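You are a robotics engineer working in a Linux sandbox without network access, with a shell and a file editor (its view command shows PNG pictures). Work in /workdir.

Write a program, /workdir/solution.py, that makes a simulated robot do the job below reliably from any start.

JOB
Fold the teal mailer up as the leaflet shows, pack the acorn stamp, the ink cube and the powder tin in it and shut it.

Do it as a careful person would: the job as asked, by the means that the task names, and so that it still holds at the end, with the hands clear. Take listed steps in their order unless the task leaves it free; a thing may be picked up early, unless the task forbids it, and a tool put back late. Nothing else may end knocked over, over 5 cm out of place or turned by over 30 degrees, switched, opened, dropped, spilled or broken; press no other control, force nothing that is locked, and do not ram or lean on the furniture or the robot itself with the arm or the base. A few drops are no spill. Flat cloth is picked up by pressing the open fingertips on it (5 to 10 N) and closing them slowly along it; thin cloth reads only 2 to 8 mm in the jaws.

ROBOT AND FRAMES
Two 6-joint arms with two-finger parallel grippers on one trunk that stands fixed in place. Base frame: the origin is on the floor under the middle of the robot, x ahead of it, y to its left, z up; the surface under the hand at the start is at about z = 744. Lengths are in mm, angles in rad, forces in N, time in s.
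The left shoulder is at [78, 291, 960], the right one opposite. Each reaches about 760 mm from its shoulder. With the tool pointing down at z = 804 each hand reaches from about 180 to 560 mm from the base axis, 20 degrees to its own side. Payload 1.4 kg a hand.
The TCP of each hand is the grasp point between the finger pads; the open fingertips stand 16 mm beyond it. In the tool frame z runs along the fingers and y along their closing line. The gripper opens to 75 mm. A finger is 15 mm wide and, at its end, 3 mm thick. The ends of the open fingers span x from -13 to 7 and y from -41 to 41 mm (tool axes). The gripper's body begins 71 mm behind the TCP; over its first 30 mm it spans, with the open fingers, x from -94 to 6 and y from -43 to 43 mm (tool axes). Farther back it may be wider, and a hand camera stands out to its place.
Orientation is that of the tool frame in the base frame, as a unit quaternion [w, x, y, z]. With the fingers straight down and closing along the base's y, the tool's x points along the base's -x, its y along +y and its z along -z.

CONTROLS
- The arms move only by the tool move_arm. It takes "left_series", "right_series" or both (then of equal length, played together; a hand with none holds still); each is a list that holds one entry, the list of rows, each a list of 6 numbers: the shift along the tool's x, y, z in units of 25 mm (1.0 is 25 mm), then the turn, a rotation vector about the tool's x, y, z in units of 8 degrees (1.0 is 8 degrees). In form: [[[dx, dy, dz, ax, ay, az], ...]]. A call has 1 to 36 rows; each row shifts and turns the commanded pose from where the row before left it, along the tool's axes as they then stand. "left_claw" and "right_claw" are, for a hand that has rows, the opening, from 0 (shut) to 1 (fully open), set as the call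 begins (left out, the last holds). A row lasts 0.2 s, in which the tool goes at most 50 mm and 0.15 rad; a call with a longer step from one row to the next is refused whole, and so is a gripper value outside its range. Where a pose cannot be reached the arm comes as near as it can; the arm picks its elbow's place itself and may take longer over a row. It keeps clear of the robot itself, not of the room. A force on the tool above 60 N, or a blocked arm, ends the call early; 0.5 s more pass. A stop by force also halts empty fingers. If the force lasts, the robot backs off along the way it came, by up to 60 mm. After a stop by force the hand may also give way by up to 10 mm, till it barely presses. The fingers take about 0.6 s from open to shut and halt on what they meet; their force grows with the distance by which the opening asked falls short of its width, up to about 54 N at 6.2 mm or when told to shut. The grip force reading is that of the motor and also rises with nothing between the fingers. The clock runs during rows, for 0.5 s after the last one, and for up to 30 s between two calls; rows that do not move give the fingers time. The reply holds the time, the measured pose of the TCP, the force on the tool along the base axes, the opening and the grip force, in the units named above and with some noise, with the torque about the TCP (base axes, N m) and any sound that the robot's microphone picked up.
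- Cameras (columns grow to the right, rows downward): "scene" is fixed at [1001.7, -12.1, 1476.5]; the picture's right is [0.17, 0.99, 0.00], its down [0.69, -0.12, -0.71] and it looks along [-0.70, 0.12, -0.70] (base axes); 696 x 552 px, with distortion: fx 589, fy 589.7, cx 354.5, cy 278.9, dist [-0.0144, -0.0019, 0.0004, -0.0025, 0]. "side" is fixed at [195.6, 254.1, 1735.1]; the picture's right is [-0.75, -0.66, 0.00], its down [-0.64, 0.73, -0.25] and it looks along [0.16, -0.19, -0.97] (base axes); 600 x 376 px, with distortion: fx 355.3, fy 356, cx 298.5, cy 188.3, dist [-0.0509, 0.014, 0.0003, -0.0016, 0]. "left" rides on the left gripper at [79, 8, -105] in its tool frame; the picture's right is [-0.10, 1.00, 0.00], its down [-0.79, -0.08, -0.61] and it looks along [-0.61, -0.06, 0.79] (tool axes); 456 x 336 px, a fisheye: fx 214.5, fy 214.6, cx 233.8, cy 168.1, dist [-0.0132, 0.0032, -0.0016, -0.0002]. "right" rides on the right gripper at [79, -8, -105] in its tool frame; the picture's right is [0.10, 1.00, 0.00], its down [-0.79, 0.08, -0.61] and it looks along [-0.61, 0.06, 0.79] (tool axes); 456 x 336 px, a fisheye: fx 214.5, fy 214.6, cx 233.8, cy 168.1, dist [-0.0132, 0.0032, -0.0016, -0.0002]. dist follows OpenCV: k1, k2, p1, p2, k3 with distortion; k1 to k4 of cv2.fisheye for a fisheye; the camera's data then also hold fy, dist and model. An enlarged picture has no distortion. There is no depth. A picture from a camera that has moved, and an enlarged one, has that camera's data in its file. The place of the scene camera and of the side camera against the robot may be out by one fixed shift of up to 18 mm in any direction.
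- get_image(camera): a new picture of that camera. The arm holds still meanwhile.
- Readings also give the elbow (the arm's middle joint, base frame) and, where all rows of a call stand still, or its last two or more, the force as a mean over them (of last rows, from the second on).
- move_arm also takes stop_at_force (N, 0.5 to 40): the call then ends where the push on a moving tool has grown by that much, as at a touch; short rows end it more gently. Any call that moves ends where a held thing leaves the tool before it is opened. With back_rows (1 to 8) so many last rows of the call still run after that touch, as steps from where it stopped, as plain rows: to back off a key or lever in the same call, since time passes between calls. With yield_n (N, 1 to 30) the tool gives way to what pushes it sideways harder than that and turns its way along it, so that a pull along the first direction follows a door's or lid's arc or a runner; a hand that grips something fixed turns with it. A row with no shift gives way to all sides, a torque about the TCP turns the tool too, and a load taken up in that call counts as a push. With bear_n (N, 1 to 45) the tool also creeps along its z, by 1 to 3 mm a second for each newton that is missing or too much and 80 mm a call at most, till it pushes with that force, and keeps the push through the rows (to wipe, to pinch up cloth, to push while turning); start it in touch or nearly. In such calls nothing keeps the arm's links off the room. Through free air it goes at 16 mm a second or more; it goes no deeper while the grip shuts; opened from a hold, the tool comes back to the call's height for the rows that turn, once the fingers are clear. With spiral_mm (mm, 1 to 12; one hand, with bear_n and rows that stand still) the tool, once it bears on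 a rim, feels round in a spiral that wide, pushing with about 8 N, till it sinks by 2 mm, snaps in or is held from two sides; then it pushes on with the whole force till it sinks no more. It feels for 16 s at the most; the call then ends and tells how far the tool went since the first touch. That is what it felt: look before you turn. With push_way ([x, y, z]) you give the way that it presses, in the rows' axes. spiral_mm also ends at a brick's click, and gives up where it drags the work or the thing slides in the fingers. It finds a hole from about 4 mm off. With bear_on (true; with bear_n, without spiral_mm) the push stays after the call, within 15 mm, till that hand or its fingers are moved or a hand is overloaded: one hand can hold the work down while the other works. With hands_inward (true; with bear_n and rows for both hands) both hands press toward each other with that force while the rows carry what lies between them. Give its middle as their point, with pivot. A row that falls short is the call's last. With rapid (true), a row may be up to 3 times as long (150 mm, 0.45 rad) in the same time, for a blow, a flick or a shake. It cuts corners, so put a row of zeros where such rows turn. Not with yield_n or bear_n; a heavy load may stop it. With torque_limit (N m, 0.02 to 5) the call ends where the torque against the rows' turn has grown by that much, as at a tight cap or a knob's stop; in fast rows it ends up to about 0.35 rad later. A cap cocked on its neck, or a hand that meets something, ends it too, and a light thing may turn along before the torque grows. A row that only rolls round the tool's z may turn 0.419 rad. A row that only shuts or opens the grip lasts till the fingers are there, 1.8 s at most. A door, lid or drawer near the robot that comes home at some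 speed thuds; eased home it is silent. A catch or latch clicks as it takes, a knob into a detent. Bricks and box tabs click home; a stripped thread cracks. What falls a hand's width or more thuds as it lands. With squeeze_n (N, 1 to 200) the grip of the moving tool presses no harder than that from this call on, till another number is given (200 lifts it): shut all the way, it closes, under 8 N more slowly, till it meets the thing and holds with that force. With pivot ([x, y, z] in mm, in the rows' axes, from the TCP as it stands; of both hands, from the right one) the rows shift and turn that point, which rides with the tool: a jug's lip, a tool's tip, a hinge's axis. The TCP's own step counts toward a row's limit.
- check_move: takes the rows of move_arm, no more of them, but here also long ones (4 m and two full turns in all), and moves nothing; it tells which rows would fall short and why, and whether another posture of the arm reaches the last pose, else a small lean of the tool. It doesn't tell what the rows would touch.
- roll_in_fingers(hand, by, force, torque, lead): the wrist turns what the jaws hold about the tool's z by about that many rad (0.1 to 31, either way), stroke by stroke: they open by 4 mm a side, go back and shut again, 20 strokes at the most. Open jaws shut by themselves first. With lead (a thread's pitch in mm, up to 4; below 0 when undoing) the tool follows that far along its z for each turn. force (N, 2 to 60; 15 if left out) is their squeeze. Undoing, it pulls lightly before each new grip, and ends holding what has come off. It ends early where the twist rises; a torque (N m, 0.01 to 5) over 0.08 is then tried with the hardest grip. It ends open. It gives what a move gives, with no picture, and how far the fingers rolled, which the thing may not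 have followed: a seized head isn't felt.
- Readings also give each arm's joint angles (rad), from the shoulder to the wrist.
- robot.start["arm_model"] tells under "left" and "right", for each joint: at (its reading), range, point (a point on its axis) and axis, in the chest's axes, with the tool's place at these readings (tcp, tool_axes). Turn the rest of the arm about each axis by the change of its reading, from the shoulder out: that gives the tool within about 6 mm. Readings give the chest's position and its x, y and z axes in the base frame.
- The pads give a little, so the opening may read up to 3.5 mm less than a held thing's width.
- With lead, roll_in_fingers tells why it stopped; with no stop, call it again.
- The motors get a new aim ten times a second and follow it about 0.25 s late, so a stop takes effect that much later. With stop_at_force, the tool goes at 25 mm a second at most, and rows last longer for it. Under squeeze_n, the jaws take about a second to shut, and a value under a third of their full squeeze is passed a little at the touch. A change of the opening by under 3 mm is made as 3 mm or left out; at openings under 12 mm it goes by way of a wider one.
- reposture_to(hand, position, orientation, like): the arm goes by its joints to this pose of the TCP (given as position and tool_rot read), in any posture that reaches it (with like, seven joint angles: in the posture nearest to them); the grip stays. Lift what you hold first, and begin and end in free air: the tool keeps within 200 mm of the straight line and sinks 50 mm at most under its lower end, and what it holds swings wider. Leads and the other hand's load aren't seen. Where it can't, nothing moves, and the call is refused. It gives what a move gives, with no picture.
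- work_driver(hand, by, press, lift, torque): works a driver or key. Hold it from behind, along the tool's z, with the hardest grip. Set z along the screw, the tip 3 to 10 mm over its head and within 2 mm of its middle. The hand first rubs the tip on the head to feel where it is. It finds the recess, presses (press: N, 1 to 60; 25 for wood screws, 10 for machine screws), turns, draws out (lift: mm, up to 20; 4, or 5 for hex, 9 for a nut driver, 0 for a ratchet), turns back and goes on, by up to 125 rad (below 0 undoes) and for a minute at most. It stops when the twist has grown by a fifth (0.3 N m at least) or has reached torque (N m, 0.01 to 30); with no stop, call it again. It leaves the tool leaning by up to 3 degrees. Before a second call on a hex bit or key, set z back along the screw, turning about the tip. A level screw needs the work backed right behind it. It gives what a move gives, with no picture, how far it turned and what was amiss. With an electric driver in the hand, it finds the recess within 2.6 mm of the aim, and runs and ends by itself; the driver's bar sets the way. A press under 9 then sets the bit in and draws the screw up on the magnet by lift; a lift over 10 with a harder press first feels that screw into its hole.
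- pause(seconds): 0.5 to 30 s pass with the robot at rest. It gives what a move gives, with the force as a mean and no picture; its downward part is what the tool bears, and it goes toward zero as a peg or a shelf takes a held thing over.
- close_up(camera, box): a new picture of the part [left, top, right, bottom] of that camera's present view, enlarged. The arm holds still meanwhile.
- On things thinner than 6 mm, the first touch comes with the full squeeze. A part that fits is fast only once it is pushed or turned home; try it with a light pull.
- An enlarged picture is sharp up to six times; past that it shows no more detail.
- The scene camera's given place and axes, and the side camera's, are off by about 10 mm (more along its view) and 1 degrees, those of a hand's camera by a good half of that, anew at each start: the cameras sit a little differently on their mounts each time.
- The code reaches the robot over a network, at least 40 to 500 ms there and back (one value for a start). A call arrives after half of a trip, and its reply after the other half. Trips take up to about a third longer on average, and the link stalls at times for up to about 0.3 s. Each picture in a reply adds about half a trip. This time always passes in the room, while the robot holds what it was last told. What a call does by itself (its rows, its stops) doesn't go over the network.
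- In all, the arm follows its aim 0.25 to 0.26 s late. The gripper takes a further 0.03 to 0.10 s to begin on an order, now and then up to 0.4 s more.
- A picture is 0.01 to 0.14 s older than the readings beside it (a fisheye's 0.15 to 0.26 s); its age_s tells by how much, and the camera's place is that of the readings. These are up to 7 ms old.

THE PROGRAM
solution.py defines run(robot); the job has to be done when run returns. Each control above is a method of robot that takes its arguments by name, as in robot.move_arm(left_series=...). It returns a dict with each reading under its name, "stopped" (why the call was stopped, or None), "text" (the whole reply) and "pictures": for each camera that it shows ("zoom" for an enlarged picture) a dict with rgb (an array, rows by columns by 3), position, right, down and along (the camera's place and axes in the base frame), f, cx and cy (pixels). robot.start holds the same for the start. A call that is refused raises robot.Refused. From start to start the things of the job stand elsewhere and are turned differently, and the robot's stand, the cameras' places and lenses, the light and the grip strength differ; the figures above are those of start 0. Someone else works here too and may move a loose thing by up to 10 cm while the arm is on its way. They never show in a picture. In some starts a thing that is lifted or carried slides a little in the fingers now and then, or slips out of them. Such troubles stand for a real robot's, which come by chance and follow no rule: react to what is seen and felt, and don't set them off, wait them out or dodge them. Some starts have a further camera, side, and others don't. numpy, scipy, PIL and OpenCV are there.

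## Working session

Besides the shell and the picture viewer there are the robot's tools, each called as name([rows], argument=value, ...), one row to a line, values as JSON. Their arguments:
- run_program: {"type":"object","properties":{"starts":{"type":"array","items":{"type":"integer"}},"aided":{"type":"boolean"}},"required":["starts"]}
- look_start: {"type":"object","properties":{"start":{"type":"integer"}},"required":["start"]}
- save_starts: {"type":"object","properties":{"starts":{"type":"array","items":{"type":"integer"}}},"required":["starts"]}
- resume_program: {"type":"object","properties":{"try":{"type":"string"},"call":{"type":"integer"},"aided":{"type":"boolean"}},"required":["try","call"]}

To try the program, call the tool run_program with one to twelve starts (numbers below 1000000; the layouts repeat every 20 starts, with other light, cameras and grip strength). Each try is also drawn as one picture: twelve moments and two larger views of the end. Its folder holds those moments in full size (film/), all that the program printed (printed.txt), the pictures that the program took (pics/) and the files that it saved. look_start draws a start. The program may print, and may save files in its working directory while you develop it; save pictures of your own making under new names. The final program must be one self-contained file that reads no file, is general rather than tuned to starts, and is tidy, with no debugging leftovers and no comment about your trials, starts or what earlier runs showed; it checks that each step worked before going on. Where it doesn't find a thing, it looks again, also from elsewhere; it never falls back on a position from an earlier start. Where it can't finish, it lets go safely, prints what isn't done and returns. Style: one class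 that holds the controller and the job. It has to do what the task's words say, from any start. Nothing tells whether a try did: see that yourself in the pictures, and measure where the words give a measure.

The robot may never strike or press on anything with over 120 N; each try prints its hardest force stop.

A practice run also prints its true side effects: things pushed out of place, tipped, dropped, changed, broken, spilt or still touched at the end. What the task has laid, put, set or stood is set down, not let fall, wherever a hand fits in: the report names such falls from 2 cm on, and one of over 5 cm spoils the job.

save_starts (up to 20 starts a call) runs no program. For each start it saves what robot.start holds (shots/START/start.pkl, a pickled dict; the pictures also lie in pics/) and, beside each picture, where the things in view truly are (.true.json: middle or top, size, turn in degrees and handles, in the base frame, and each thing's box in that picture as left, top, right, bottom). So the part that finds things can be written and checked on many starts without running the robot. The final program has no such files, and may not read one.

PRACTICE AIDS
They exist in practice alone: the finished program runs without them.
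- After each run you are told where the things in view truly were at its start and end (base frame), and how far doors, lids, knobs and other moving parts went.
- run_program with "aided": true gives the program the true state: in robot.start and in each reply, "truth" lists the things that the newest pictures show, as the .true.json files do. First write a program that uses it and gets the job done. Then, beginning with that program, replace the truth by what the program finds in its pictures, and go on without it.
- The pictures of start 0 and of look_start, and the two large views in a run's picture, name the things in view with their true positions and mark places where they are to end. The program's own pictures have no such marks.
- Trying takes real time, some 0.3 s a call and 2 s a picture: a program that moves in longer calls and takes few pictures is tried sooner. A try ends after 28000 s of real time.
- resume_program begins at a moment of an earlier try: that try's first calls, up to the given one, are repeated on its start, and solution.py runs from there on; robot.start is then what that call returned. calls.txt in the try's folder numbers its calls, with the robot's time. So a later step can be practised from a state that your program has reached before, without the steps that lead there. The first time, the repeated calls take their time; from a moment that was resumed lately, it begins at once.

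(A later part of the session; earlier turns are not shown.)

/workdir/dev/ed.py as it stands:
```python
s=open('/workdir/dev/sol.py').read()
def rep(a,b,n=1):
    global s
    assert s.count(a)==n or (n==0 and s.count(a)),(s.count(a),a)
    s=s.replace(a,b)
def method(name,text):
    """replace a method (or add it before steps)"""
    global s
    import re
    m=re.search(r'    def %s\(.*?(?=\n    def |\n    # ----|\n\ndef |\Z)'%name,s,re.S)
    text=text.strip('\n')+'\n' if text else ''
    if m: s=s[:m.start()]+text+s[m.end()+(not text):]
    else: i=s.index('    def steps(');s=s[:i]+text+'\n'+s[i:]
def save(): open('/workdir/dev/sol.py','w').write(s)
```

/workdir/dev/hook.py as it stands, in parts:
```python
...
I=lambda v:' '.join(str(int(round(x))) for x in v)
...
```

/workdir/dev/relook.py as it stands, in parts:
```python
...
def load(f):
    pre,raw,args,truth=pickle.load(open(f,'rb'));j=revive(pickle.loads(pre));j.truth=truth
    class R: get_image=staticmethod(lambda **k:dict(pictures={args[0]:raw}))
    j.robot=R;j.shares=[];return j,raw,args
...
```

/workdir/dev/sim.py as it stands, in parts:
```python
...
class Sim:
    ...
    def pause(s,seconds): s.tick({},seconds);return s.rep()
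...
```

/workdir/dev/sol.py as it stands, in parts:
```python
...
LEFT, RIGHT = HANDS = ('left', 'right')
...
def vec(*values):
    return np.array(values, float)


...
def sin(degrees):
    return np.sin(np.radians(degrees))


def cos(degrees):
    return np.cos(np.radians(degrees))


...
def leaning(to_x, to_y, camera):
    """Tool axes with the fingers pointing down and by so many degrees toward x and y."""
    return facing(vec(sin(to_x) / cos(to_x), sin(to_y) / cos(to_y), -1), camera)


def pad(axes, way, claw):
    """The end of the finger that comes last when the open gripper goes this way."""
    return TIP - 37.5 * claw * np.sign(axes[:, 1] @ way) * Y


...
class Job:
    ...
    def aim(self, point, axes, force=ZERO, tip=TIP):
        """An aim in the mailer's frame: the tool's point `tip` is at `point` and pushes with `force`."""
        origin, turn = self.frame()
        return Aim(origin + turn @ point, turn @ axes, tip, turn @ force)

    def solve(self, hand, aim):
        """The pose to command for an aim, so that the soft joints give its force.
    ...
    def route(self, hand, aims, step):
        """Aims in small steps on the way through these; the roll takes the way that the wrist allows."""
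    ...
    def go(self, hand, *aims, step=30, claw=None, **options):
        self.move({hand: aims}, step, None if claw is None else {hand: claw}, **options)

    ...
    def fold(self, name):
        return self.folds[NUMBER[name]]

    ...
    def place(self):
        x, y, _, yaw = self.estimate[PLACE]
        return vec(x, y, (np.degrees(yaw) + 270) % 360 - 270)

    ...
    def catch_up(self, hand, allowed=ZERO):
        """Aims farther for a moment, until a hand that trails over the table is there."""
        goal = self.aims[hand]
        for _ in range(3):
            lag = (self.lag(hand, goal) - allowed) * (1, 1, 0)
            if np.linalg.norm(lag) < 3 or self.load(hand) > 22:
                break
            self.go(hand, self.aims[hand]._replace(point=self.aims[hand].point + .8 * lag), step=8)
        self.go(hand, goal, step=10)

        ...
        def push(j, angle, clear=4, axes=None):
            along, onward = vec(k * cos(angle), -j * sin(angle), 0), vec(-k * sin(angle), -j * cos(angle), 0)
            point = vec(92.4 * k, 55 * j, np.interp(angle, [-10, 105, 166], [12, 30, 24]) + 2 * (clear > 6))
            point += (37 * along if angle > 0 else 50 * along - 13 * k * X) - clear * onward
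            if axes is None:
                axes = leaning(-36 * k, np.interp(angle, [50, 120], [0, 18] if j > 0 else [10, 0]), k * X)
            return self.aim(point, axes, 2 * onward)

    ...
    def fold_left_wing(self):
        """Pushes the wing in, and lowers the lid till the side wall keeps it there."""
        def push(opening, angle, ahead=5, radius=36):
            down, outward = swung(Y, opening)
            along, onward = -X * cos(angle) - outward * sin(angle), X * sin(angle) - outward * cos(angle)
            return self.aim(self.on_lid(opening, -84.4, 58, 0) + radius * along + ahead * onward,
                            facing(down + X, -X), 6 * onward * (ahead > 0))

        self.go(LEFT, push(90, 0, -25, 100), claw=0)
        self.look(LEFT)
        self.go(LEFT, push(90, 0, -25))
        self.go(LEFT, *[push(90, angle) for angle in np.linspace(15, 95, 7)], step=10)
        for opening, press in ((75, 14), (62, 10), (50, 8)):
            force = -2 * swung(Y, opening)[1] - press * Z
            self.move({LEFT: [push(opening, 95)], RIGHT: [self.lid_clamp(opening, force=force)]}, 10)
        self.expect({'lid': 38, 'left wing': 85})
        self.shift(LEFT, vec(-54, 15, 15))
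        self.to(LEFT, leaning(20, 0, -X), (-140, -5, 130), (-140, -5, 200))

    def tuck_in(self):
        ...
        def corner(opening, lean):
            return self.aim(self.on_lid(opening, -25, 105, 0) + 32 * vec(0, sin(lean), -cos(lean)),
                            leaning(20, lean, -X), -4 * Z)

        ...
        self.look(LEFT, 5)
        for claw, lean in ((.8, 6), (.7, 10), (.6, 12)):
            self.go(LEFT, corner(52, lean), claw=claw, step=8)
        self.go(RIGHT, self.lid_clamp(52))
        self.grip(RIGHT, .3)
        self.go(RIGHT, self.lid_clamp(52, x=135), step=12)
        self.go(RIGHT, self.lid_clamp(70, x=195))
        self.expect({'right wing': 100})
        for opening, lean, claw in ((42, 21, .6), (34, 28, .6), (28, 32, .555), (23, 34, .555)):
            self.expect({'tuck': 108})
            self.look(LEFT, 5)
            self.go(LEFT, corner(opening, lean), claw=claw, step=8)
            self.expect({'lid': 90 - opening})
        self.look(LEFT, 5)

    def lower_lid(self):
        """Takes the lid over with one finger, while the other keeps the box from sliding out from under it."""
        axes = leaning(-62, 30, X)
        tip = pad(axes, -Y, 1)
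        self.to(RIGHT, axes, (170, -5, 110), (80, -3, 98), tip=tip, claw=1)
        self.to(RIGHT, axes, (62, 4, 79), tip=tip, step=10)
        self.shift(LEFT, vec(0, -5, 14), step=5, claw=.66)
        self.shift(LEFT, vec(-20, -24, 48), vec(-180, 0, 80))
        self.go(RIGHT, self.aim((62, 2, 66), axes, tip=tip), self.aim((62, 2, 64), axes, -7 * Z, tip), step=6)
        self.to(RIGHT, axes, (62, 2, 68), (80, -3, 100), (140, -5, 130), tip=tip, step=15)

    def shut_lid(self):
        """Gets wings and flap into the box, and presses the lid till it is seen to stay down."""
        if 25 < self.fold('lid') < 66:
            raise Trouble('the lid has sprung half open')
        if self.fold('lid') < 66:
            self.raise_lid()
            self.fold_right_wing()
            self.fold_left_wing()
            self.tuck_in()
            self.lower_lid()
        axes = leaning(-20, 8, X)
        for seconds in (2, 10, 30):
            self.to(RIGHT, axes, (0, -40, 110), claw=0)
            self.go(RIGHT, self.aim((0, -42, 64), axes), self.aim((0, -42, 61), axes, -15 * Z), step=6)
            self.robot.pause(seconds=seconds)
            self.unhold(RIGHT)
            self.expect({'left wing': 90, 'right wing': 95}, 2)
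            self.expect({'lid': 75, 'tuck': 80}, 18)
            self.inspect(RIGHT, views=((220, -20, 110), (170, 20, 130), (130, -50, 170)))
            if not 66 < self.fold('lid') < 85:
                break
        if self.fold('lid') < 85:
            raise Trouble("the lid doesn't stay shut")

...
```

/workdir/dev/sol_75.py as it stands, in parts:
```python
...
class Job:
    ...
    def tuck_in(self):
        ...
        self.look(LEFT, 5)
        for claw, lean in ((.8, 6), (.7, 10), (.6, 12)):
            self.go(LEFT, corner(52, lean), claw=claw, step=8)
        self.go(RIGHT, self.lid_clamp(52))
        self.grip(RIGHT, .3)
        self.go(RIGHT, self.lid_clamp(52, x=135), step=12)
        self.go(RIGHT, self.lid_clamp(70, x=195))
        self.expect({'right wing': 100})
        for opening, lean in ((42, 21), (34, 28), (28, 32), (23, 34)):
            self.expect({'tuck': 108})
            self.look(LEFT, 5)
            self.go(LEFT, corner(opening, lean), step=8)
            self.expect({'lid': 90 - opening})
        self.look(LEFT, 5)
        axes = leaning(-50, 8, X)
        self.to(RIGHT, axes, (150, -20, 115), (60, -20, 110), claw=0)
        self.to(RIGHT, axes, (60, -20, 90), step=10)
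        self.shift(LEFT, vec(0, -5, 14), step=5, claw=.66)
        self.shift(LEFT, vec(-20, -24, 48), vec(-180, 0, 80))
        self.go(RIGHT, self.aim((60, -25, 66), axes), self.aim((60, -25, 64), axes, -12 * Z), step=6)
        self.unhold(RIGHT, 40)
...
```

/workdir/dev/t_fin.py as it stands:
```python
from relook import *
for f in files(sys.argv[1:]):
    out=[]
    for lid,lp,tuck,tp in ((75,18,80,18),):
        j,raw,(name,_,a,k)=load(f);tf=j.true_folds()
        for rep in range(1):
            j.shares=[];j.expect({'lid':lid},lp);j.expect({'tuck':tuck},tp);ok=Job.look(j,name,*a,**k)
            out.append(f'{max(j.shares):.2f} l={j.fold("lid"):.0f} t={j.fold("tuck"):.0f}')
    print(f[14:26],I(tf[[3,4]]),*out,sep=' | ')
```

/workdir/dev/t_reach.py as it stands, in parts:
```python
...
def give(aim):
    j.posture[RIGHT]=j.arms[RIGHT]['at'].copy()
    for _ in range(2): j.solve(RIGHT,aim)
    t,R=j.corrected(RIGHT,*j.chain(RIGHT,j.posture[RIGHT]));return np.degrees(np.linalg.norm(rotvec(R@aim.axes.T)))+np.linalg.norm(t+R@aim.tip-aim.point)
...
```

```bash
cd /workdir; tail -32 runs/076*/out.txt | cut -c1-130
```

```text
 1476#457 R 135 25 95 e 0 0 -1 F -1 0 0 g22 GIVE 3 6 | rlw=103 Ay=-2
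 1477#458 R 195 39 102 e 0 1 -1 F -2 2 -3 g22 | 
 1481 look77 L 0.78  d 4 1 0 -1 tip 2 -5 0 t=105(116)
 1482#460 L -25 -16 97 e 0 -3 -1 F -1 0 5 g45 | l=48 llw=88 tf=114 X=364 Px=-47
 1481 look78 L 0.79  d 2 0 0 -1 tip 0 -2 0
 1482#462 L -25 -22 87 e 0 -4 -1 F -1 1 3 g45 | l=56 tf=112 X=366 Y=123 Iy=-4
 1481 look79 L 0.53  d 5 -1 0 1 tip -1 -4 0 t=108(112)
  STOP 464 stopped in row 2 (left hand): the held thing left the tool; the commanded pose is now the measured one
 1482#467 L -26 -25 78 e -1 -4 -2 F 1 0 3 g40 | l=67 tf=105 X=375 Y=121 Ay=-4 Py=-4
 1481 look80 L 0.66  d 4 1 0 -1 tip 2 -4 0
 1482#469 L -24 -24 74 e 1 0 1 F 0 0 7 g43 | l=70 tf=103 X=382
 1484 look81 L 0.67  d 5 -1 0 -1 tip 0 -6 0 t=108(103)
 1490#471 R 80 -3 99 e 0 0 1 F 2 0 3 g75 GIVE 2 39 | 
 1491#472 R 62 6 82 e 0 2 3 F 1 -1 -2 g75 | 
 1492#473 L -24 -36 85 e 0 0 -1 F 0 0 -3 g50 | 
 1493#474 L -205 -36 166 e 0 -1 0 F 2 -2 -2 g50 | l=68
 1494#475 R 66 1 59 e 4 -1 -5 F 1 0 9 g75 | l=92 tf=88 X=380 Y=119
 1495#476 R 139 -4 132 e -1 1 2 F -2 2 -1 g75 GIVE 1 10 | Px=-49
 1509#477 R 0 -41 110 e 0 -1 0 F 6 -2 0 g0 | 
 1510#478 R 8 -46 54 e 8 -4 -7 F -2 1 14 g0 | 
 1512#480 R 0 -41 59 e 0 1 -2 F 2 -1 -1 g0 | X=382 Y=122
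 1512#481 R -2 -41 146 e -2 1 0 F 1 -1 -2 g0 | 
 1515#482 R 219 -19 110 e -1 1 0 F -2 3 0 g0 | 
 1515 look82 R 0.66/0.72/0.73  d 10 3 0 -1 tip 4 -7 0 t=80(88) rw=95(103)
   rfe=90 row=90 fw=89 rwt=86 riw=93 rbe=90 bw=91 lfe=90 low=90 rlw=103 l=92 lbe=90 llw=88 tf=88 lwt=89 liw=91 X=382 Y=122 Z=735 y
 1527#485 L -200 -48 166 e 0 -1 0 F 0 0 0 g60 | 
 1529#486 L -220 -86 221 e -1 0 -1 F 0 1 -2 g60 | 
 1531#487 L -258 -137 199 e 0 0 0 F 1 -1 -1 g60 | 
 1527#488 R 223 -26 110 e 0 1 0 F -1 0 0 g10 | 
 1529#489 R 248 -39 174 e 0 -1 -1 F 0 -2 -2 g10 | 
 1531#490 R 430 -27 197 e -3 1 -2 F 0 -3 -1 g10 | 
OK to 18 call 490 clock 830.3 
```

```bash
cd /workdir/dev && python - <<'E'
from ed import *
rep("""        for opening, lean, claw in ((42, 21, .6), (34, 28, .6), (28, 32, .555), (23, 34, .555)):""","""        for opening, lean in ((42, 21), (34, 28), (28, 32), (23, 34)):""")
rep("self.go(LEFT, corner(opening, lean), claw=claw, step=8)\n            self.expect","self.go(LEFT, corner(opening, lean), step=8)\n            self.expect")
rep("+ 32 * vec(0, sin(lean), -cos(lean))","+ 33 * vec(0, sin(lean), -cos(lean))")
save()
E
python - <<'E'
from relook import *
for f in ('076_start95/look081','075_start83/look086','075_start104/look075','075_start82/look079','073_start81/look071'):
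  for lx,ly in ((-62,30),(-55,30)):
    j,raw,_=load(f'/workdir/runs/{f}.pkl');axes=leaning(lx,ly,X);tip=pad(axes,-Y,1);o=[]
    for a in j.route(RIGHT,[j.aim(p,axes,tip=tip) for p in ((170,-5,110),(80,-3,98),(62,4,79),(62,2,64))],30):
        j.give=np.zeros(2);j.solve(RIGHT,a);o.append(round(j.give[1]))
    print(f,I(j.place()),o,j.posture[RIGHT])
print(j.arms[RIGHT]['range'].T)
E
```

```text
076_start95/look081 380 122 -97 [10, 20, 29, 39, 34, 28, 18, 0, 0, 0] [ 0.9  0.6  2.5 -1.   1.3 -0.7]
076_start95/look081 380 122 -97 [2, 4, 9, 10, 10, 8, 6, 1, 0, 0, 0] [ 0.9  0.6  2.4 -0.8  1.4 -0.7]
075_start83/look086 399 137 -90 [0, 0, 0, 4, 3, 0, 0, 0, 0, 0] [ 0.8  0.6  2.3 -0.9  1.1 -0.8]
075_start83/look086 399 137 -90 [0, 0, 0, 0, 0, 0, 0, 0, 0, 0, 0] [ 0.8  0.5  2.3 -0.7  1.3 -0.8]
075_start104/look075 365 181 -86 [0, 0, 0, 0, 0, 0, 0, 0, 0, 0] [ 0.9  0.6  2.3 -0.9  1.2 -0.7]
075_start104/look075 365 181 -86 [0, 0, 0, 0, 0, 0, 0, 0, 0, 0, 3] [ 1.   0.6  2.2 -0.7  1.2 -0.8]
075_start82/look079 378 114 -87 [0, 0, 0, 1, 4, 3, 0, 0, 0, 0] [ 0.7  0.6  2.4 -0.9  1.1 -0.9]
075_start82/look079 378 114 -87 [0, 0, 0, 0, 0, 2, 0, 0, 0, 3, 3] [ 0.8  0.5  2.4 -0.7  1.2 -0.9]
073_start81/look071 386 112 -92 [0, 0, 1, 7, 7, 6, 3, 0, 0, 0] [ 0.8  0.6  2.5 -0.9  1.2 -0.8]
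073_start81/look071 386 112 -92 [0, 0, 0, 0, 5, 1, 2, 0, 0, 0, 0] [ 0.8  0.5  2.4 -0.7  1.3 -0.8]
[[-2.6 -1.5  0.6 -1.5  0.1 -2. ]
 [ 3.   2.   3.   1.5  3.1  2. ]]
```

```bash
cd /workdir/dev && python - <<'E'
from ed import *
rep("leaning(-62, 30, X)","leaning(-58, 30, X)")
rep("(170, -5, 110), (80, -3, 98)","(150, -3, 108), (80, -3, 98)")
save()
E
```

```text
(no output)
```

resume_program(try="075_start93", call=162, aided=true)

```text
start 93: the program ran to its end; ended at 885 s after 334 calls; force stops 0; side effects: none; picture: runs/077_start93/film.png
truly, at the start (base frame, mm): teal mailer middle [341.0, 173.0, 748.0], turned -112.0 degrees; acorn stamp middle [526.0, -251.0, 764.0], turned -131.0 degrees; teal mailer inside top [344.0, 171.0, 749.0], turned -112.0 degrees; ink cube middle [474.0, -201.0, 763.0], turned -145.0 degrees; powder tin middle [430.0, -143.0, 763.0], turned -127.0 degrees; teal mailer right outer wall middle [294.0, 57.0, 748.0], turned to -0.0 degrees (shut 90.0, open 0.0); teal mailer front wall middle [264.0, 203.0, 748.0], turned to 0.0 degrees (shut 90.0, open 0.0); teal mailer right front ear middle [222.0, 95.0, 748.0], turned to -0.0 degrees (shut 90.0, open 0.0); teal mailer right wall top middle [282.0, 27.0, 748.0], turned to 0.0 degrees (shut 90.0, open 0.0); teal mailer back wall middle [418.0, 142.0, 748.0], turned to -0.0 degrees (shut 90.0, open 0.0); teal mailer right back ear middle [373.0, 34.0, 748.0], turned to 0.0 degrees (shut 90.0, open 0.0); teal mailer right inner wall middle [270.0, -3.0, 748.0], turned to 0.0 degrees (shut 90.0, open 0.0); teal mailer left outer wall middle [387.0, 289.0, 748.0], turned to -0.0 degrees (shut 90.0, open 0.0); teal mailer left front ear middle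 [308.0, 311.0, 748.0], turned to -0.0 degrees (shut 90.0, open 0.0); teal mailer lid middle [493.0, 111.0, 748.0], turned to -0.0 degrees (shut 90.0, open 0.0); teal mailer right lid wing middle [454.0, 13.0, 748.0], turned to 0.0 degrees (shut 90.0, open 0.0)
truly, at the end (base frame, mm): teal mailer middle [398.0, 112.0, 748.0], turned -91.0 degrees; acorn stamp middle [398.0, 156.0, 759.0], turned -90.0 degrees; teal mailer inside top [402.0, 112.0, 749.0], turned -91.0 degrees; ink cube middle [397.0, 109.0, 758.0], turned -91.0 degrees; powder tin middle [398.0, 68.0, 758.0], turned -63.0 degrees; teal mailer left wall top middle [400.0, 204.0, 806.0], turned to 82.8 degrees (shut 90.0, open 0.0); teal mailer left front ear middle [370.0, 205.0, 776.0], turned to 89.5 degrees (shut 90.0, open 0.0); teal mailer left lid wing middle [399.0, 197.0, 789.0], turned to 88.8 degrees (shut 90.0, open 0.0); teal mailer left outer wall middle [400.0, 208.0, 777.0], turned to 89.6 degrees (shut 90.0, open 0.0); teal mailer left inner wall middle [400.0, 201.0, 778.0], turned to 96.4 degrees (shut 90.0, open 0.0); stamp set parts board middle [480.0, -194.0, 750.0], turned -137.0 degrees; teal mailer left back ear middle [430.0, 204.0, 775.0], turned to 89.5 degrees (shut 90.0, open 0.0); teal mailer tuck flap middle [347.0, 113.0, 789.0], turned to 94.8 degrees (shut 90.0, open 0.0); teal mailer lid middle [399.0, 112.0, 810.0], turned to 84.3 degrees (shut 90.0, open 0.0); teal mailer front wall middle [344.0, 113.0, 777.0], turned to 89.3 degrees (shut 90.0, open 0.0); teal mailer right wall top middle [397.0, 19.0, 806.0], turned to 85.6 degrees (shut 90.0, open 0.0)
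truly, parts that move: teal mailer right outer wall turns from 90 (shut) to 0 (open) degrees: -0 at the start, -0 to 90.4 on the way, 89.5 at the end; teal mailer front wall turns from 90 (shut) to 0 (open) degrees: 0 at the start, 0 to 160.8 on the way, 89.3 at the end; teal mailer right front ear turns from 90 (shut) to 0 (open) degrees: -0 at the start, -76.7 to 169.1 on the way, 89.5 at the end; teal mailer right wall top turns from 90 (shut) to 0 (open) degrees: 0 at the start, 0 to 106.9 on the way, 85.6 at the end; teal mailer back wall turns from 90 (shut) to 0 (open) degrees: -0 at the start, -0 to 161.3 on the way, 90.9 at the end; teal mailer right back ear turns from 90 (shut) to 0 (open) degrees: 0 at the start, -78.9 to 167.9 on the way, 89.5 at the end; teal mailer right inner wall turns from 90 (shut) to 0 (open) degrees: 0 at the start, -1.5 to 110.4 on the way, 93.7 at the end; teal mailer left outer wall turns from 90 (shut) to 0 (open) degrees: -0 at the start, -0 to 90.4 on the way, 89.6 at the end
 1531#496 R 417 -91 187 e -1 3 1 F -1 2 1 g10 | 
OK to 18 call 496 clock 884.6
```

resume_program(try="075_start85", call=329, aided=true)

```text
start 85: the program ran to its end; ended at 795 s after 137 calls; force stops 0; side effects: none; picture: runs/078_start85/film.png
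truly, at the start (base frame, mm): teal mailer middle [443.0, 133.0, 739.0], turned -123.0 degrees; acorn stamp middle [483.0, -368.0, 755.0], turned -175.0 degrees; teal mailer inside top [447.0, 131.0, 740.0], turned -123.0 degrees; ink cube middle [481.0, -295.0, 754.0], turned 171.0 degrees; powder tin middle [490.0, -223.0, 754.0], turned -171.0 degrees; teal mailer right front ear middle [312.0, 80.0, 739.0], turned to -0.0 degrees (shut 90.0, open 0.0); teal mailer right inner wall middle [341.0, -26.0, 739.0], turned to 0.0 degrees (shut 90.0, open 0.0); teal mailer right wall top middle [358.0, 1.0, 739.0], turned to 0.0 degrees (shut 90.0, open 0.0); teal mailer right outer wall middle [375.0, 28.0, 739.0], turned to -0.0 degrees (shut 90.0, open 0.0); teal mailer front wall middle [374.0, 178.0, 739.0], turned to 0.0 degrees (shut 90.0, open 0.0); teal mailer right back ear middle [449.0, -9.0, 739.0], turned to 0.0 degrees (shut 90.0, open 0.0); teal mailer back wall middle [513.0, 88.0, 739.0], turned to -0.0 degrees (shut 90.0, open 0.0); teal mailer right lid wing middle [525.0, -45.0, 739.0], turned to 0.0 degrees (shut 90.0, open 0.0); teal mailer left front ear middle [438.0, 275.0, 739.0], turned to -0.0 degrees (shut 90.0, open 0.0); teal mailer lid middle [581.0, 44.0, 739.0], turned to -0.0 degrees (shut 90.0, open 0.0); teal mailer left outer wall middle [511.0, 238.0, 739.0], turned to -0.0 degrees (shut 90.0, open 0.0)
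truly, at the end (base frame, mm): teal mailer middle [379.0, 132.0, 739.0], turned -87.0 degrees; acorn stamp middle [380.0, 90.0, 750.0], turned 3.0 degrees; teal mailer inside top [383.0, 132.0, 740.0], turned -87.0 degrees; ink cube middle [379.0, 132.0, 750.0], turned -86.0 degrees; powder tin middle [375.0, 184.0, 750.0], turned -89.0 degrees; teal mailer left wall top middle [375.0, 224.0, 797.0], turned to 90.8 degrees (shut 90.0, open 0.0); teal mailer left front ear middle [344.0, 223.0, 767.0], turned to 89.5 degrees (shut 90.0, open 0.0); teal mailer left outer wall middle [375.0, 228.0, 768.0], turned to 89.6 degrees (shut 90.0, open 0.0); teal mailer left lid wing middle [376.0, 217.0, 773.0], turned to 88.2 degrees (shut 90.0, open 0.0); teal mailer left inner wall middle [375.0, 221.0, 768.0], turned to 89.2 degrees (shut 90.0, open 0.0); teal mailer left back ear middle [404.0, 226.0, 766.0], turned to 89.5 degrees (shut 90.0, open 0.0); stamp set parts board middle [485.0, -295.0, 741.0], turned 178.0 degrees; teal mailer lid middle [380.0, 132.0, 795.0], turned to 91.4 degrees (shut 90.0, open 0.0); teal mailer front wall middle [325.0, 129.0, 768.0], turned to 89.2 degrees (shut 90.0, open 0.0); teal mailer tuck flap middle [328.0, 129.0, 767.0], turned to 88.2 degrees (shut 90.0, open 0.0); teal mailer back wall middle [433.0, 134.0, 768.0], turned to 91.2 degrees (shut 90.0, open 0.0)
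truly, parts that move: teal mailer right front ear turns from 90 (shut) to 0 (open) degrees: -0 at the start, -73.9 to 171.5 on the way, 89.5 at the end; teal mailer right inner wall turns from 90 (shut) to 0 (open) degrees: 0 at the start, 0 to 111 on the way, 86.6 at the end; teal mailer right wall top turns from 90 (shut) to 0 (open) degrees: 0 at the start, 0 to 141.9 on the way, 93.7 at the end; teal mailer right outer wall turns from 90 (shut) to 0 (open) degrees: -0 at the start, -0 to 90.4 on the way, 89.6 at the end; teal mailer front wall turns from 90 (shut) to 0 (open) degrees: 0 at the start, 0 to 160 on the way, 89.2 at the end; teal mailer right back ear turns from 90 (shut) to 0 (open) degrees: 0 at the start, -74.7 to 167.4 on the way, 89.5 at the end; teal mailer back wall turns from 90 (shut) to 0 (open) degrees: -0 at the start, -0.1 to 160 on the way, 91.2 at the end; teal mailer right lid wing turns from 90 (shut) to 0 (open) degrees: 0 at the start, 0 to 172 on the way, 103.3 at the end
 1531#466 R 425 -105 194 e -5 3 1 F 0 2 1 g10 | 
OK to 18 call 466 clock 794.5
```

```bash
cd /workdir; W=120 dev/o 077 4 5; grep -h "find\|^   [a-z]*=" runs/078*/out.txt | sed 's/^   [a-z]*=.* X=/X=/'; for r in 077 078; do grep -h ' 148[0-9]#' runs/$r*/out.txt | cut -c1-100; done
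```

```text
== 4 crease the front wall, from call 162
 971 look36 R 0.95  d 1 2 0 1 tip 3 -1 0 lbe=-38(-43)
 975 look37 L 0.88  d 3 0 0 0 tip -1 -3 0 lbe=-38(-43)
 977#171 L -24 -35 43 F 0 -5 1 g37 | fw=116
 978#172 L -25 -22 41 F 1 -5 3 g37 | fw=126 X=383 yaw=-85
 980 look38 L 0.78  d 6 3 0 -2 tip 3 -7 0
 903#174 L -24 -23 36 F 1 -6 3 g37 | fw=136 rfe=-2 lfe=-2
 903#175 L -24 -21 34 F 0 -5 8 g37 | fw=139 rfe=-8 lfe=-8
 903#176 L -25 -19 31 F 1 -5 12 g37 | fw=143 rfe=-18 lfe=-18
 903#177 L -25 -17 28 F 1 -4 12 g37 | fw=148 rfe=-30 lfe=-30
 903#178 L -25 -15 24 F 3 -2 12 g37 | fw=153 rfe=-50 lfe=-50
 903#179 L -26 -13 20 F 5 -2 12 g37 | fw=158 rfe=-69 lfe=-69
 903#180 L -26 -13 17 F 4 -2 19 g37 | fw=161 rfe=-77 lfe=-77
 983#181 L -22 -64 54 F -1 3 -1 g37 | fw=91 rfe=-37 lfe=-37
 984#182 L -24 -85 46 F 1 -2 0 g37 | fw=80
   fw=80 rfe=-37 bw=88 rbe=-43 lfe=-37 l=-29 lbe=-43 X=383 Y=162 Z=748 yaw=-85
== 5 fold the right ears, from call 185
   find 51 acorn stamp 0.85 506 -342 40 50 a90 498 -342
   find 52 acorn stamp 0.77 505 -344 54 41 a7 498 -342
X=377 Y=127 Z=739 yaw=-83 Ax=41 Az=11
   find 54 ink cube 0.89 491 -296 38 37 a81 481 -295
X=377 Y=127 Z=739 yaw=-83 Ax=41 Az=11 Iy=2 Iz=11
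   find 56 powder tin 1.04 498 -223 44 44 aNone 490 -223
X=377 Y=127 Z=739 yaw=-82 Ax=41 Az=11 Iz=11 Px=-51 Pz=11
X=379 Y=132 Z=739 yaw=-87 Ax=42 Az=11 Iz=11 Px=-52 Pz=11
 1482#469 L -27 -12 95 e -2 1 -2 F 3 2 2 g44 | l=49 rlw=127 tf=119 X=390 Y=116 Py=1
 1482#471 L -28 -19 84 e -3 -1 -4 F -1 0 4 g44 | l=59 rlw=114 tf=116 X=393
 1482#473 L -28 -23 76 e -3 -1 -3 F 1 1 3 g44 | l=65 rlw=103 tf=114 X=395 yaw=-90
 1482#475 L -26 -25 69 e -1 -1 -2 F 0 1 4 g44 | l=70 tf=112
 1482#439 L -26 -12 94 e -1 0 -4 F 1 2 5 g46 | rlw=135 l=47
 1482#441 L -27 -17 84 e -2 0 -4 F 0 1 3 g46 | l=55 tf=121 X=377
 1482#443 L -27 -21 76 e -2 1 -3 F 0 0 5 g46 | rlw=130 l=61
 1482#445 L -26 -24 69 e -1 0 -3 F -1 -1 5 g46 | rlw=122 l=68 tf=118
```

```bash
cd /workdir && tail -36 runs/077*/out.txt | cut -c1-130 | grep -v '^ 148[12]'; sed -n '/^== 18/,$p' runs/078*/out.txt | grep 'tf=' | cut -c1-110; awk '{print $1,$2,$3,$4}' runs/077*/calls.txt | tail -16 | tr '\n' ';'
```

```text
 1473#461 L -26 -9 107 e -1 -1 -1 F 0 2 4 g60 | tf=101 X=387 yaw=-88 Iy=1
 1473#462 L -26 -6 106 e -1 -1 -2 F 1 2 4 g50 | tf=113 X=385
 1473#463 L -26 -4 106 e -1 -1 -2 F 0 2 2 g44 | tf=121 X=383 Iy=3
 1474#464 R 54 22 94 e -3 -2 -1 F 1 0 0 g6 | Y=119
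 1475#465 R 55 23 95 e -2 -2 -1 F 1 -1 0 g23 | rlw=158
 1476#466 R 133 26 96 e -2 2 0 F 0 0 -1 g23 | rlw=134 X=385 Iy=1
 1477#467 R 194 39 103 e -1 1 0 F -1 -1 -1 g23 | 
 1484 look78 L 0.68  d 3 0 0 -1 tip 0 -3 0 t=108(112) rw=100(103)
 1490#477 R 80 -4 98 e 0 -1 0 F 1 -1 1 g75 | 
 1491#478 R 62 4 80 e 0 0 1 F 2 -1 1 g75 | X=397 Ay=-1 Iy=-1
 1492#479 L -25 -31 85 e -1 1 -1 F -2 -2 0 g50 | fw=89 l=67 tf=103 Y=118 Py=-1
 1493#480 L -204 -31 166 e 1 2 0 F 2 -2 -1 g50 | l=65
 1494#481 R 64 0 59 e 2 -2 -5 F 2 -1 8 g75 | l=91 llw=89 tf=88 Y=115
 1495#482 R 139 -5 131 e -1 0 1 F -2 3 -2 g75 | l=77 tf=100
 1509#483 R -1 -40 110 e -1 0 0 F 5 -3 -1 g0 | 
 1510#484 R 7 -45 55 e 7 -3 -6 F 3 -2 15 g0 | l=92 tf=88 Y=110
 1512#486 R 1 -42 62 e 1 0 1 F -2 1 -1 g0 | l=90 Y=112
 1512#487 R -3 -42 146 e -3 0 0 F 3 -2 -2 g0 | l=84 tf=95 Py=1
 1515#488 R 220 -18 111 e 0 2 1 F -1 2 0 g0 | 
 1515 look79 R 0.90  d 4 1 0 0 tip 1 -4 0 t=86(95) rw=95(103)
   row=90 fw=89 rfe=90 rwt=86 bw=91 rbe=90 riw=94 low=90 lfe=90 l=84 rlw=103 lbe=90 llw=89 lwt=83 liw=96 tf=95 X=398 Y=112 Z=748 y
 1527#491 L -203 -34 165 e 1 1 -1 F -1 -2 -1 g60 | 
 1529#492 L -223 -71 220 e 0 2 -1 F 1 0 -2 g60 | 
 1531#493 L -282 -101 186 e 0 2 0 F 2 -2 -1 g60 | 
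 1527#494 R 220 -20 112 e -1 2 1 F 1 -1 1 g10 | 
 1529#495 R 242 -31 176 e -2 2 0 F -1 0 -1 g10 | 
 1531#496 R 417 -91 187 e -1 3 1 F -1 2 1 g10 | 
OK to 18 call 496 clock 884.6 
 1469#429 L -27 -35 115 e -2 3 -4 F 0 -5 5 g75 | tf=100
 1473#431 L -26 -9 104 e -1 -2 -4 F 1 3 6 g60 | tf=104 X=378 Ay=0 Iy=0
 1473#432 L -27 -7 104 e -2 -2 -5 F -1 -3 3 g53 | tf=113
 1473#433 L -27 -5 104 e -2 -1 -5 F 0 1 3 g45 | tf=123 X=375 Iy=2
 1482#441 L -27 -17 84 e -2 0 -4 F 0 1 3 g46 | l=55 tf=121 X=377
 1482#445 L -26 -24 69 e -1 0 -3 F -1 -1 5 g46 | rlw=122 l=68 tf=118
 1491#448 R 60 5 81 e -2 1 2 F 2 -1 2 g75 | rlw=113 l=70 tf=116 X=379 Ay=-2
 1492#449 L -26 -24 82 e -1 1 -4 F 0 0 -2 g50 | rlw=103 l=67 tf=103 Py=-2
 1494#451 R 63 -2 59 e 1 -4 -5 F 0 1 7 g75 | l=91 tf=88 Y=130 Px=-53
   rfe=90 riw=87 rwt=94 row=90 fw=89 rbe=90 bw=91 rlw=103 lfe=90 l=91 low=90 lwt=91 lbe=90 liw=89 llw=88 tf=88
481 854.2 s move_arm;482 857.0 s move_arm;483 859.1 s move_arm;484 862.2 s move_arm;485 864.9 s pause;486 866.0 s move_arm;487 867.4 s move_arm;488 871.1 s move_arm;489 871.3 s get_image;490 872.8 s pause;491 874.1 s move_arm;492 875.6 s move_arm;493 879.6 s move_arm;494 880.9 s move_arm;495 882.4 s move_arm;496 884.6 s move_arm;
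```

```bash
cd /workdir/dev && python - <<'E'
from ed import *
rep("+ 33 * vec(0, sin(lean), -cos(lean))","+ 31.5 * vec(0, sin(lean), -cos(lean))")
rep("np.linspace(15, 95, 7)], step=10)","np.linspace(15, 78, 6)], step=10)")
rep("push(opening, 95)","push(opening, 78)")
rep("for seconds in (2, 10, 30):","for _ in range(3):")
rep("self.robot.pause(seconds=seconds)","self.robot.pause(seconds=25)")
rep("if not 66 < self.fold('lid') < 85:","if not 66 < self.fold('lid') < 88.5:")
rep('''"""Gets wings and flap into the box, and presses the lid till it is seen to stay down."""''','''"""Gets wings and flap into the box, and holds the lid down till its crease has set and it is seen to stay."""''')
save()
E
cd ..; grep '^== 18' runs/077*/out.txt
```

```text
== 18 shut the lid, from call 412
```

resume_program(try="077_start93", call=412, aided=true)

```text
start 93: the program ran to its end; ended at 909 s after 84 calls; force stops 0; side effects: none; picture: runs/079_start93/film.png
truly, at the start (base frame, mm): teal mailer middle [341.0, 173.0, 748.0], turned -112.0 degrees; acorn stamp middle [526.0, -251.0, 764.0], turned -131.0 degrees; teal mailer inside top [344.0, 171.0, 749.0], turned -112.0 degrees; ink cube middle [474.0, -201.0, 763.0], turned -145.0 degrees; powder tin middle [430.0, -143.0, 763.0], turned -127.0 degrees; teal mailer right outer wall middle [294.0, 57.0, 748.0], turned to -0.0 degrees (shut 90.0, open 0.0); teal mailer front wall middle [264.0, 203.0, 748.0], turned to 0.0 degrees (shut 90.0, open 0.0); teal mailer right front ear middle [222.0, 95.0, 748.0], turned to -0.0 degrees (shut 90.0, open 0.0); teal mailer right wall top middle [282.0, 27.0, 748.0], turned to 0.0 degrees (shut 90.0, open 0.0); teal mailer back wall middle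 [418.0, 142.0, 748.0], turned to -0.0 degrees (shut 90.0, open 0.0); teal mailer right back ear middle [373.0, 34.0, 748.0], turned to 0.0 degrees (shut 90.0, open 0.0); teal mailer right inner wall middle [270.0, -3.0, 748.0], turned to 0.0 degrees (shut 90.0, open 0.0); teal mailer left outer wall middle [387.0, 289.0, 748.0], turned to -0.0 degrees (shut 90.0, open 0.0); teal mailer left front ear middle [308.0, 311.0, 748.0], turned to -0.0 degrees (shut 90.0, open 0.0); teal mailer lid middle [493.0, 111.0, 748.0], turned to -0.0 degrees (shut 90.0, open 0.0); teal mailer right lid wing middle [454.0, 13.0, 748.0], turned to 0.0 degrees (shut 90.0, open 0.0)
truly, at the end (base frame, mm): teal mailer middle [398.0, 108.0, 748.0], turned -88.0 degrees; acorn stamp middle [395.0, 152.0, 759.0], turned -87.0 degrees; teal mailer inside top [402.0, 108.0, 749.0], turned -88.0 degrees; ink cube middle [398.0, 105.0, 758.0], turned -88.0 degrees; powder tin middle [400.0, 64.0, 758.0], turned -60.0 degrees; teal mailer left wall top middle [394.0, 200.0, 806.0], turned to 82.9 degrees (shut 90.0, open 0.0); teal mailer left front ear middle [364.0, 199.0, 776.0], turned to 89.5 degrees (shut 90.0, open 0.0); teal mailer left outer wall middle [394.0, 204.0, 777.0], turned to 89.6 degrees (shut 90.0, open 0.0); teal mailer left inner wall middle [395.0, 196.0, 778.0], turned to 96.4 degrees (shut 90.0, open 0.0); teal mailer left lid wing middle [396.0, 192.0, 782.0], turned to 88.9 degrees (shut 90.0, open 0.0); stamp set parts board middle [480.0, -194.0, 750.0], turned -137.0 degrees; teal mailer lid middle [398.0, 108.0, 803.0], turned to 91.5 degrees (shut 90.0, open 0.0); teal mailer front wall middle [344.0, 106.0, 777.0], turned to 89.4 degrees (shut 90.0, open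 0.0); teal mailer tuck flap middle [347.0, 106.0, 776.0], turned to 88.1 degrees (shut 90.0, open 0.0); teal mailer right wall top middle [401.0, 15.0, 806.0], turned to 85.8 degrees (shut 90.0, open 0.0); teal mailer right front ear middle [371.0, 14.0, 776.0], turned to 89.5 degrees (shut 90.0, open 0.0)
truly, parts that move: teal mailer right outer wall turns from 90 (shut) to 0 (open) degrees: -0 at the start, -0 to 90.4 on the way, 89.5 at the end; teal mailer front wall turns from 90 (shut) to 0 (open) degrees: 0 at the start, 0 to 160.8 on the way, 89.4 at the end; teal mailer right front ear turns from 90 (shut) to 0 (open) degrees: -0 at the start, -76.7 to 169.1 on the way, 89.5 at the end; teal mailer right wall top turns from 90 (shut) to 0 (open) degrees: 0 at the start, 0 to 106.9 on the way, 85.8 at the end; teal mailer back wall turns from 90 (shut) to 0 (open) degrees: -0 at the start, -0 to 92.5 on the way, 91 at the end; teal mailer right back ear turns from 90 (shut) to 0 (open) degrees: 0 at the start, -43.1 to 167.9 on the way, 89.5 at the end; teal mailer right inner wall turns from 90 (shut) to 0 (open) degrees: 0 at the start, -1.5 to 110.4 on the way, 93.4 at the end; teal mailer left outer wall turns from 90 (shut) to 0 (open) degrees: -0 at the start, -0 to 90.4 on the way, 89.6 at the end
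 1531#496 R 408 -111 188 e -1 4 2 F 0 2 1 g10 | 
OK to 18 call 496 clock 908.4
```

```bash
cd /workdir; W=125 dev/o 079 18 | tail -38 | grep 'l=\|tf=\|llw=\|STOP'; cd dev; python t_fin.py 077_start93:79 079_start93:79
```

```text
 1447#450 L -78 9 119 F -2 -1 -1 g0 | l=-5 llw=116 X=358 Y=108 yaw=-82
 1450#451 L -76 -5 109 F -2 2 0 g0 R 56 28 100 e -1 -14 -5 F 2 -1 15 g6 | l=10 X=363 Y=111 Ay=1
 1450#452 L -75 -14 94 F -2 1 0 g0 R 57 23 96 e 0 -8 -4 F 1 -2 10 g6 | l=26 X=371 Y=113 yaw=-84
 1450#453 L -75 -21 80 F -2 0 2 g0 R 56 18 91 e -1 -5 -4 F 0 -1 11 g6 | l=38 X=375
 1452#454 L -142 3 93 F 1 1 -2 g0 | llw=87
 1468#458 L -26 -13 184 F -2 -4 -1 g75 | l=36
 1469#459 L -27 -37 118 F 1 -1 6 g75 | l=39 tf=91 X=381
 1473#461 L -26 -10 108 F 0 1 5 g60 | tf=99 X=387 Y=114
 1473#462 L -27 -8 107 F 0 3 3 g53 | tf=109
 1473#463 L -27 -6 107 F -1 -1 2 g46 | tf=117 X=384
 1474#464 R 55 22 95 F 1 0 0 g6 | l=37 tf=120 Y=119 yaw=-88
 1477#467 R 194 39 104 F -2 -2 -1 g23 | tf=118
 1481 look74 L 0.78  d 5 0 0 0 tip -1 -6 0 l=43(38) t=106(118) rw=100(126)
 1482#469 L -27 -14 97 F 2 3 3 g44 | l=48 rlw=119 X=390 Y=115
 1482#471 L -27 -20 86 F -1 -1 4 g44 | l=58 rlw=104 tf=115 X=394 Iy=1 Py=1
 1481 look76 L 0.66  d 1 0 0 -1 tip 0 -2 0 l=54(58)
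 1482#473 L -28 -24 78 F 0 -1 4 g44 | l=63 tf=113
 1482#475 L -27 -26 70 F -1 -1 4 g44 | l=70 tf=110 X=398
 1492#479 L -25 -32 86 F 0 1 -1 g50 | fw=89 l=68 tf=103 Ay=-1
 1494#481 R 65 0 59 F 0 -1 8 g75 | l=91 llw=89 tf=88 Y=111
 1495#482 R 140 -4 132 F -2 1 -2 g75 | l=80 tf=98
 1510#484 R 7 -45 55 F 2 -3 14 g0 | l=92 tf=88 X=396 Y=106
 1515 look79 R 0.80  d 4 1 0 1 tip 0 -9 0 l=98(92) t=80(88) rw=95(103)
   row=90 fw=89 rfe=90 rwt=86 bw=91 rbe=90 riw=93 low=90 lfe=90 l=92 rlw=103 lbe=90 llw=89 lwt=83 liw=96 tf=88 X=398 Y=108 Z=
077_start93/ | 84 95 | 0.90 l=87 t=86
079_start93/ | 92 88 | 0.80 l=98 t=80
```

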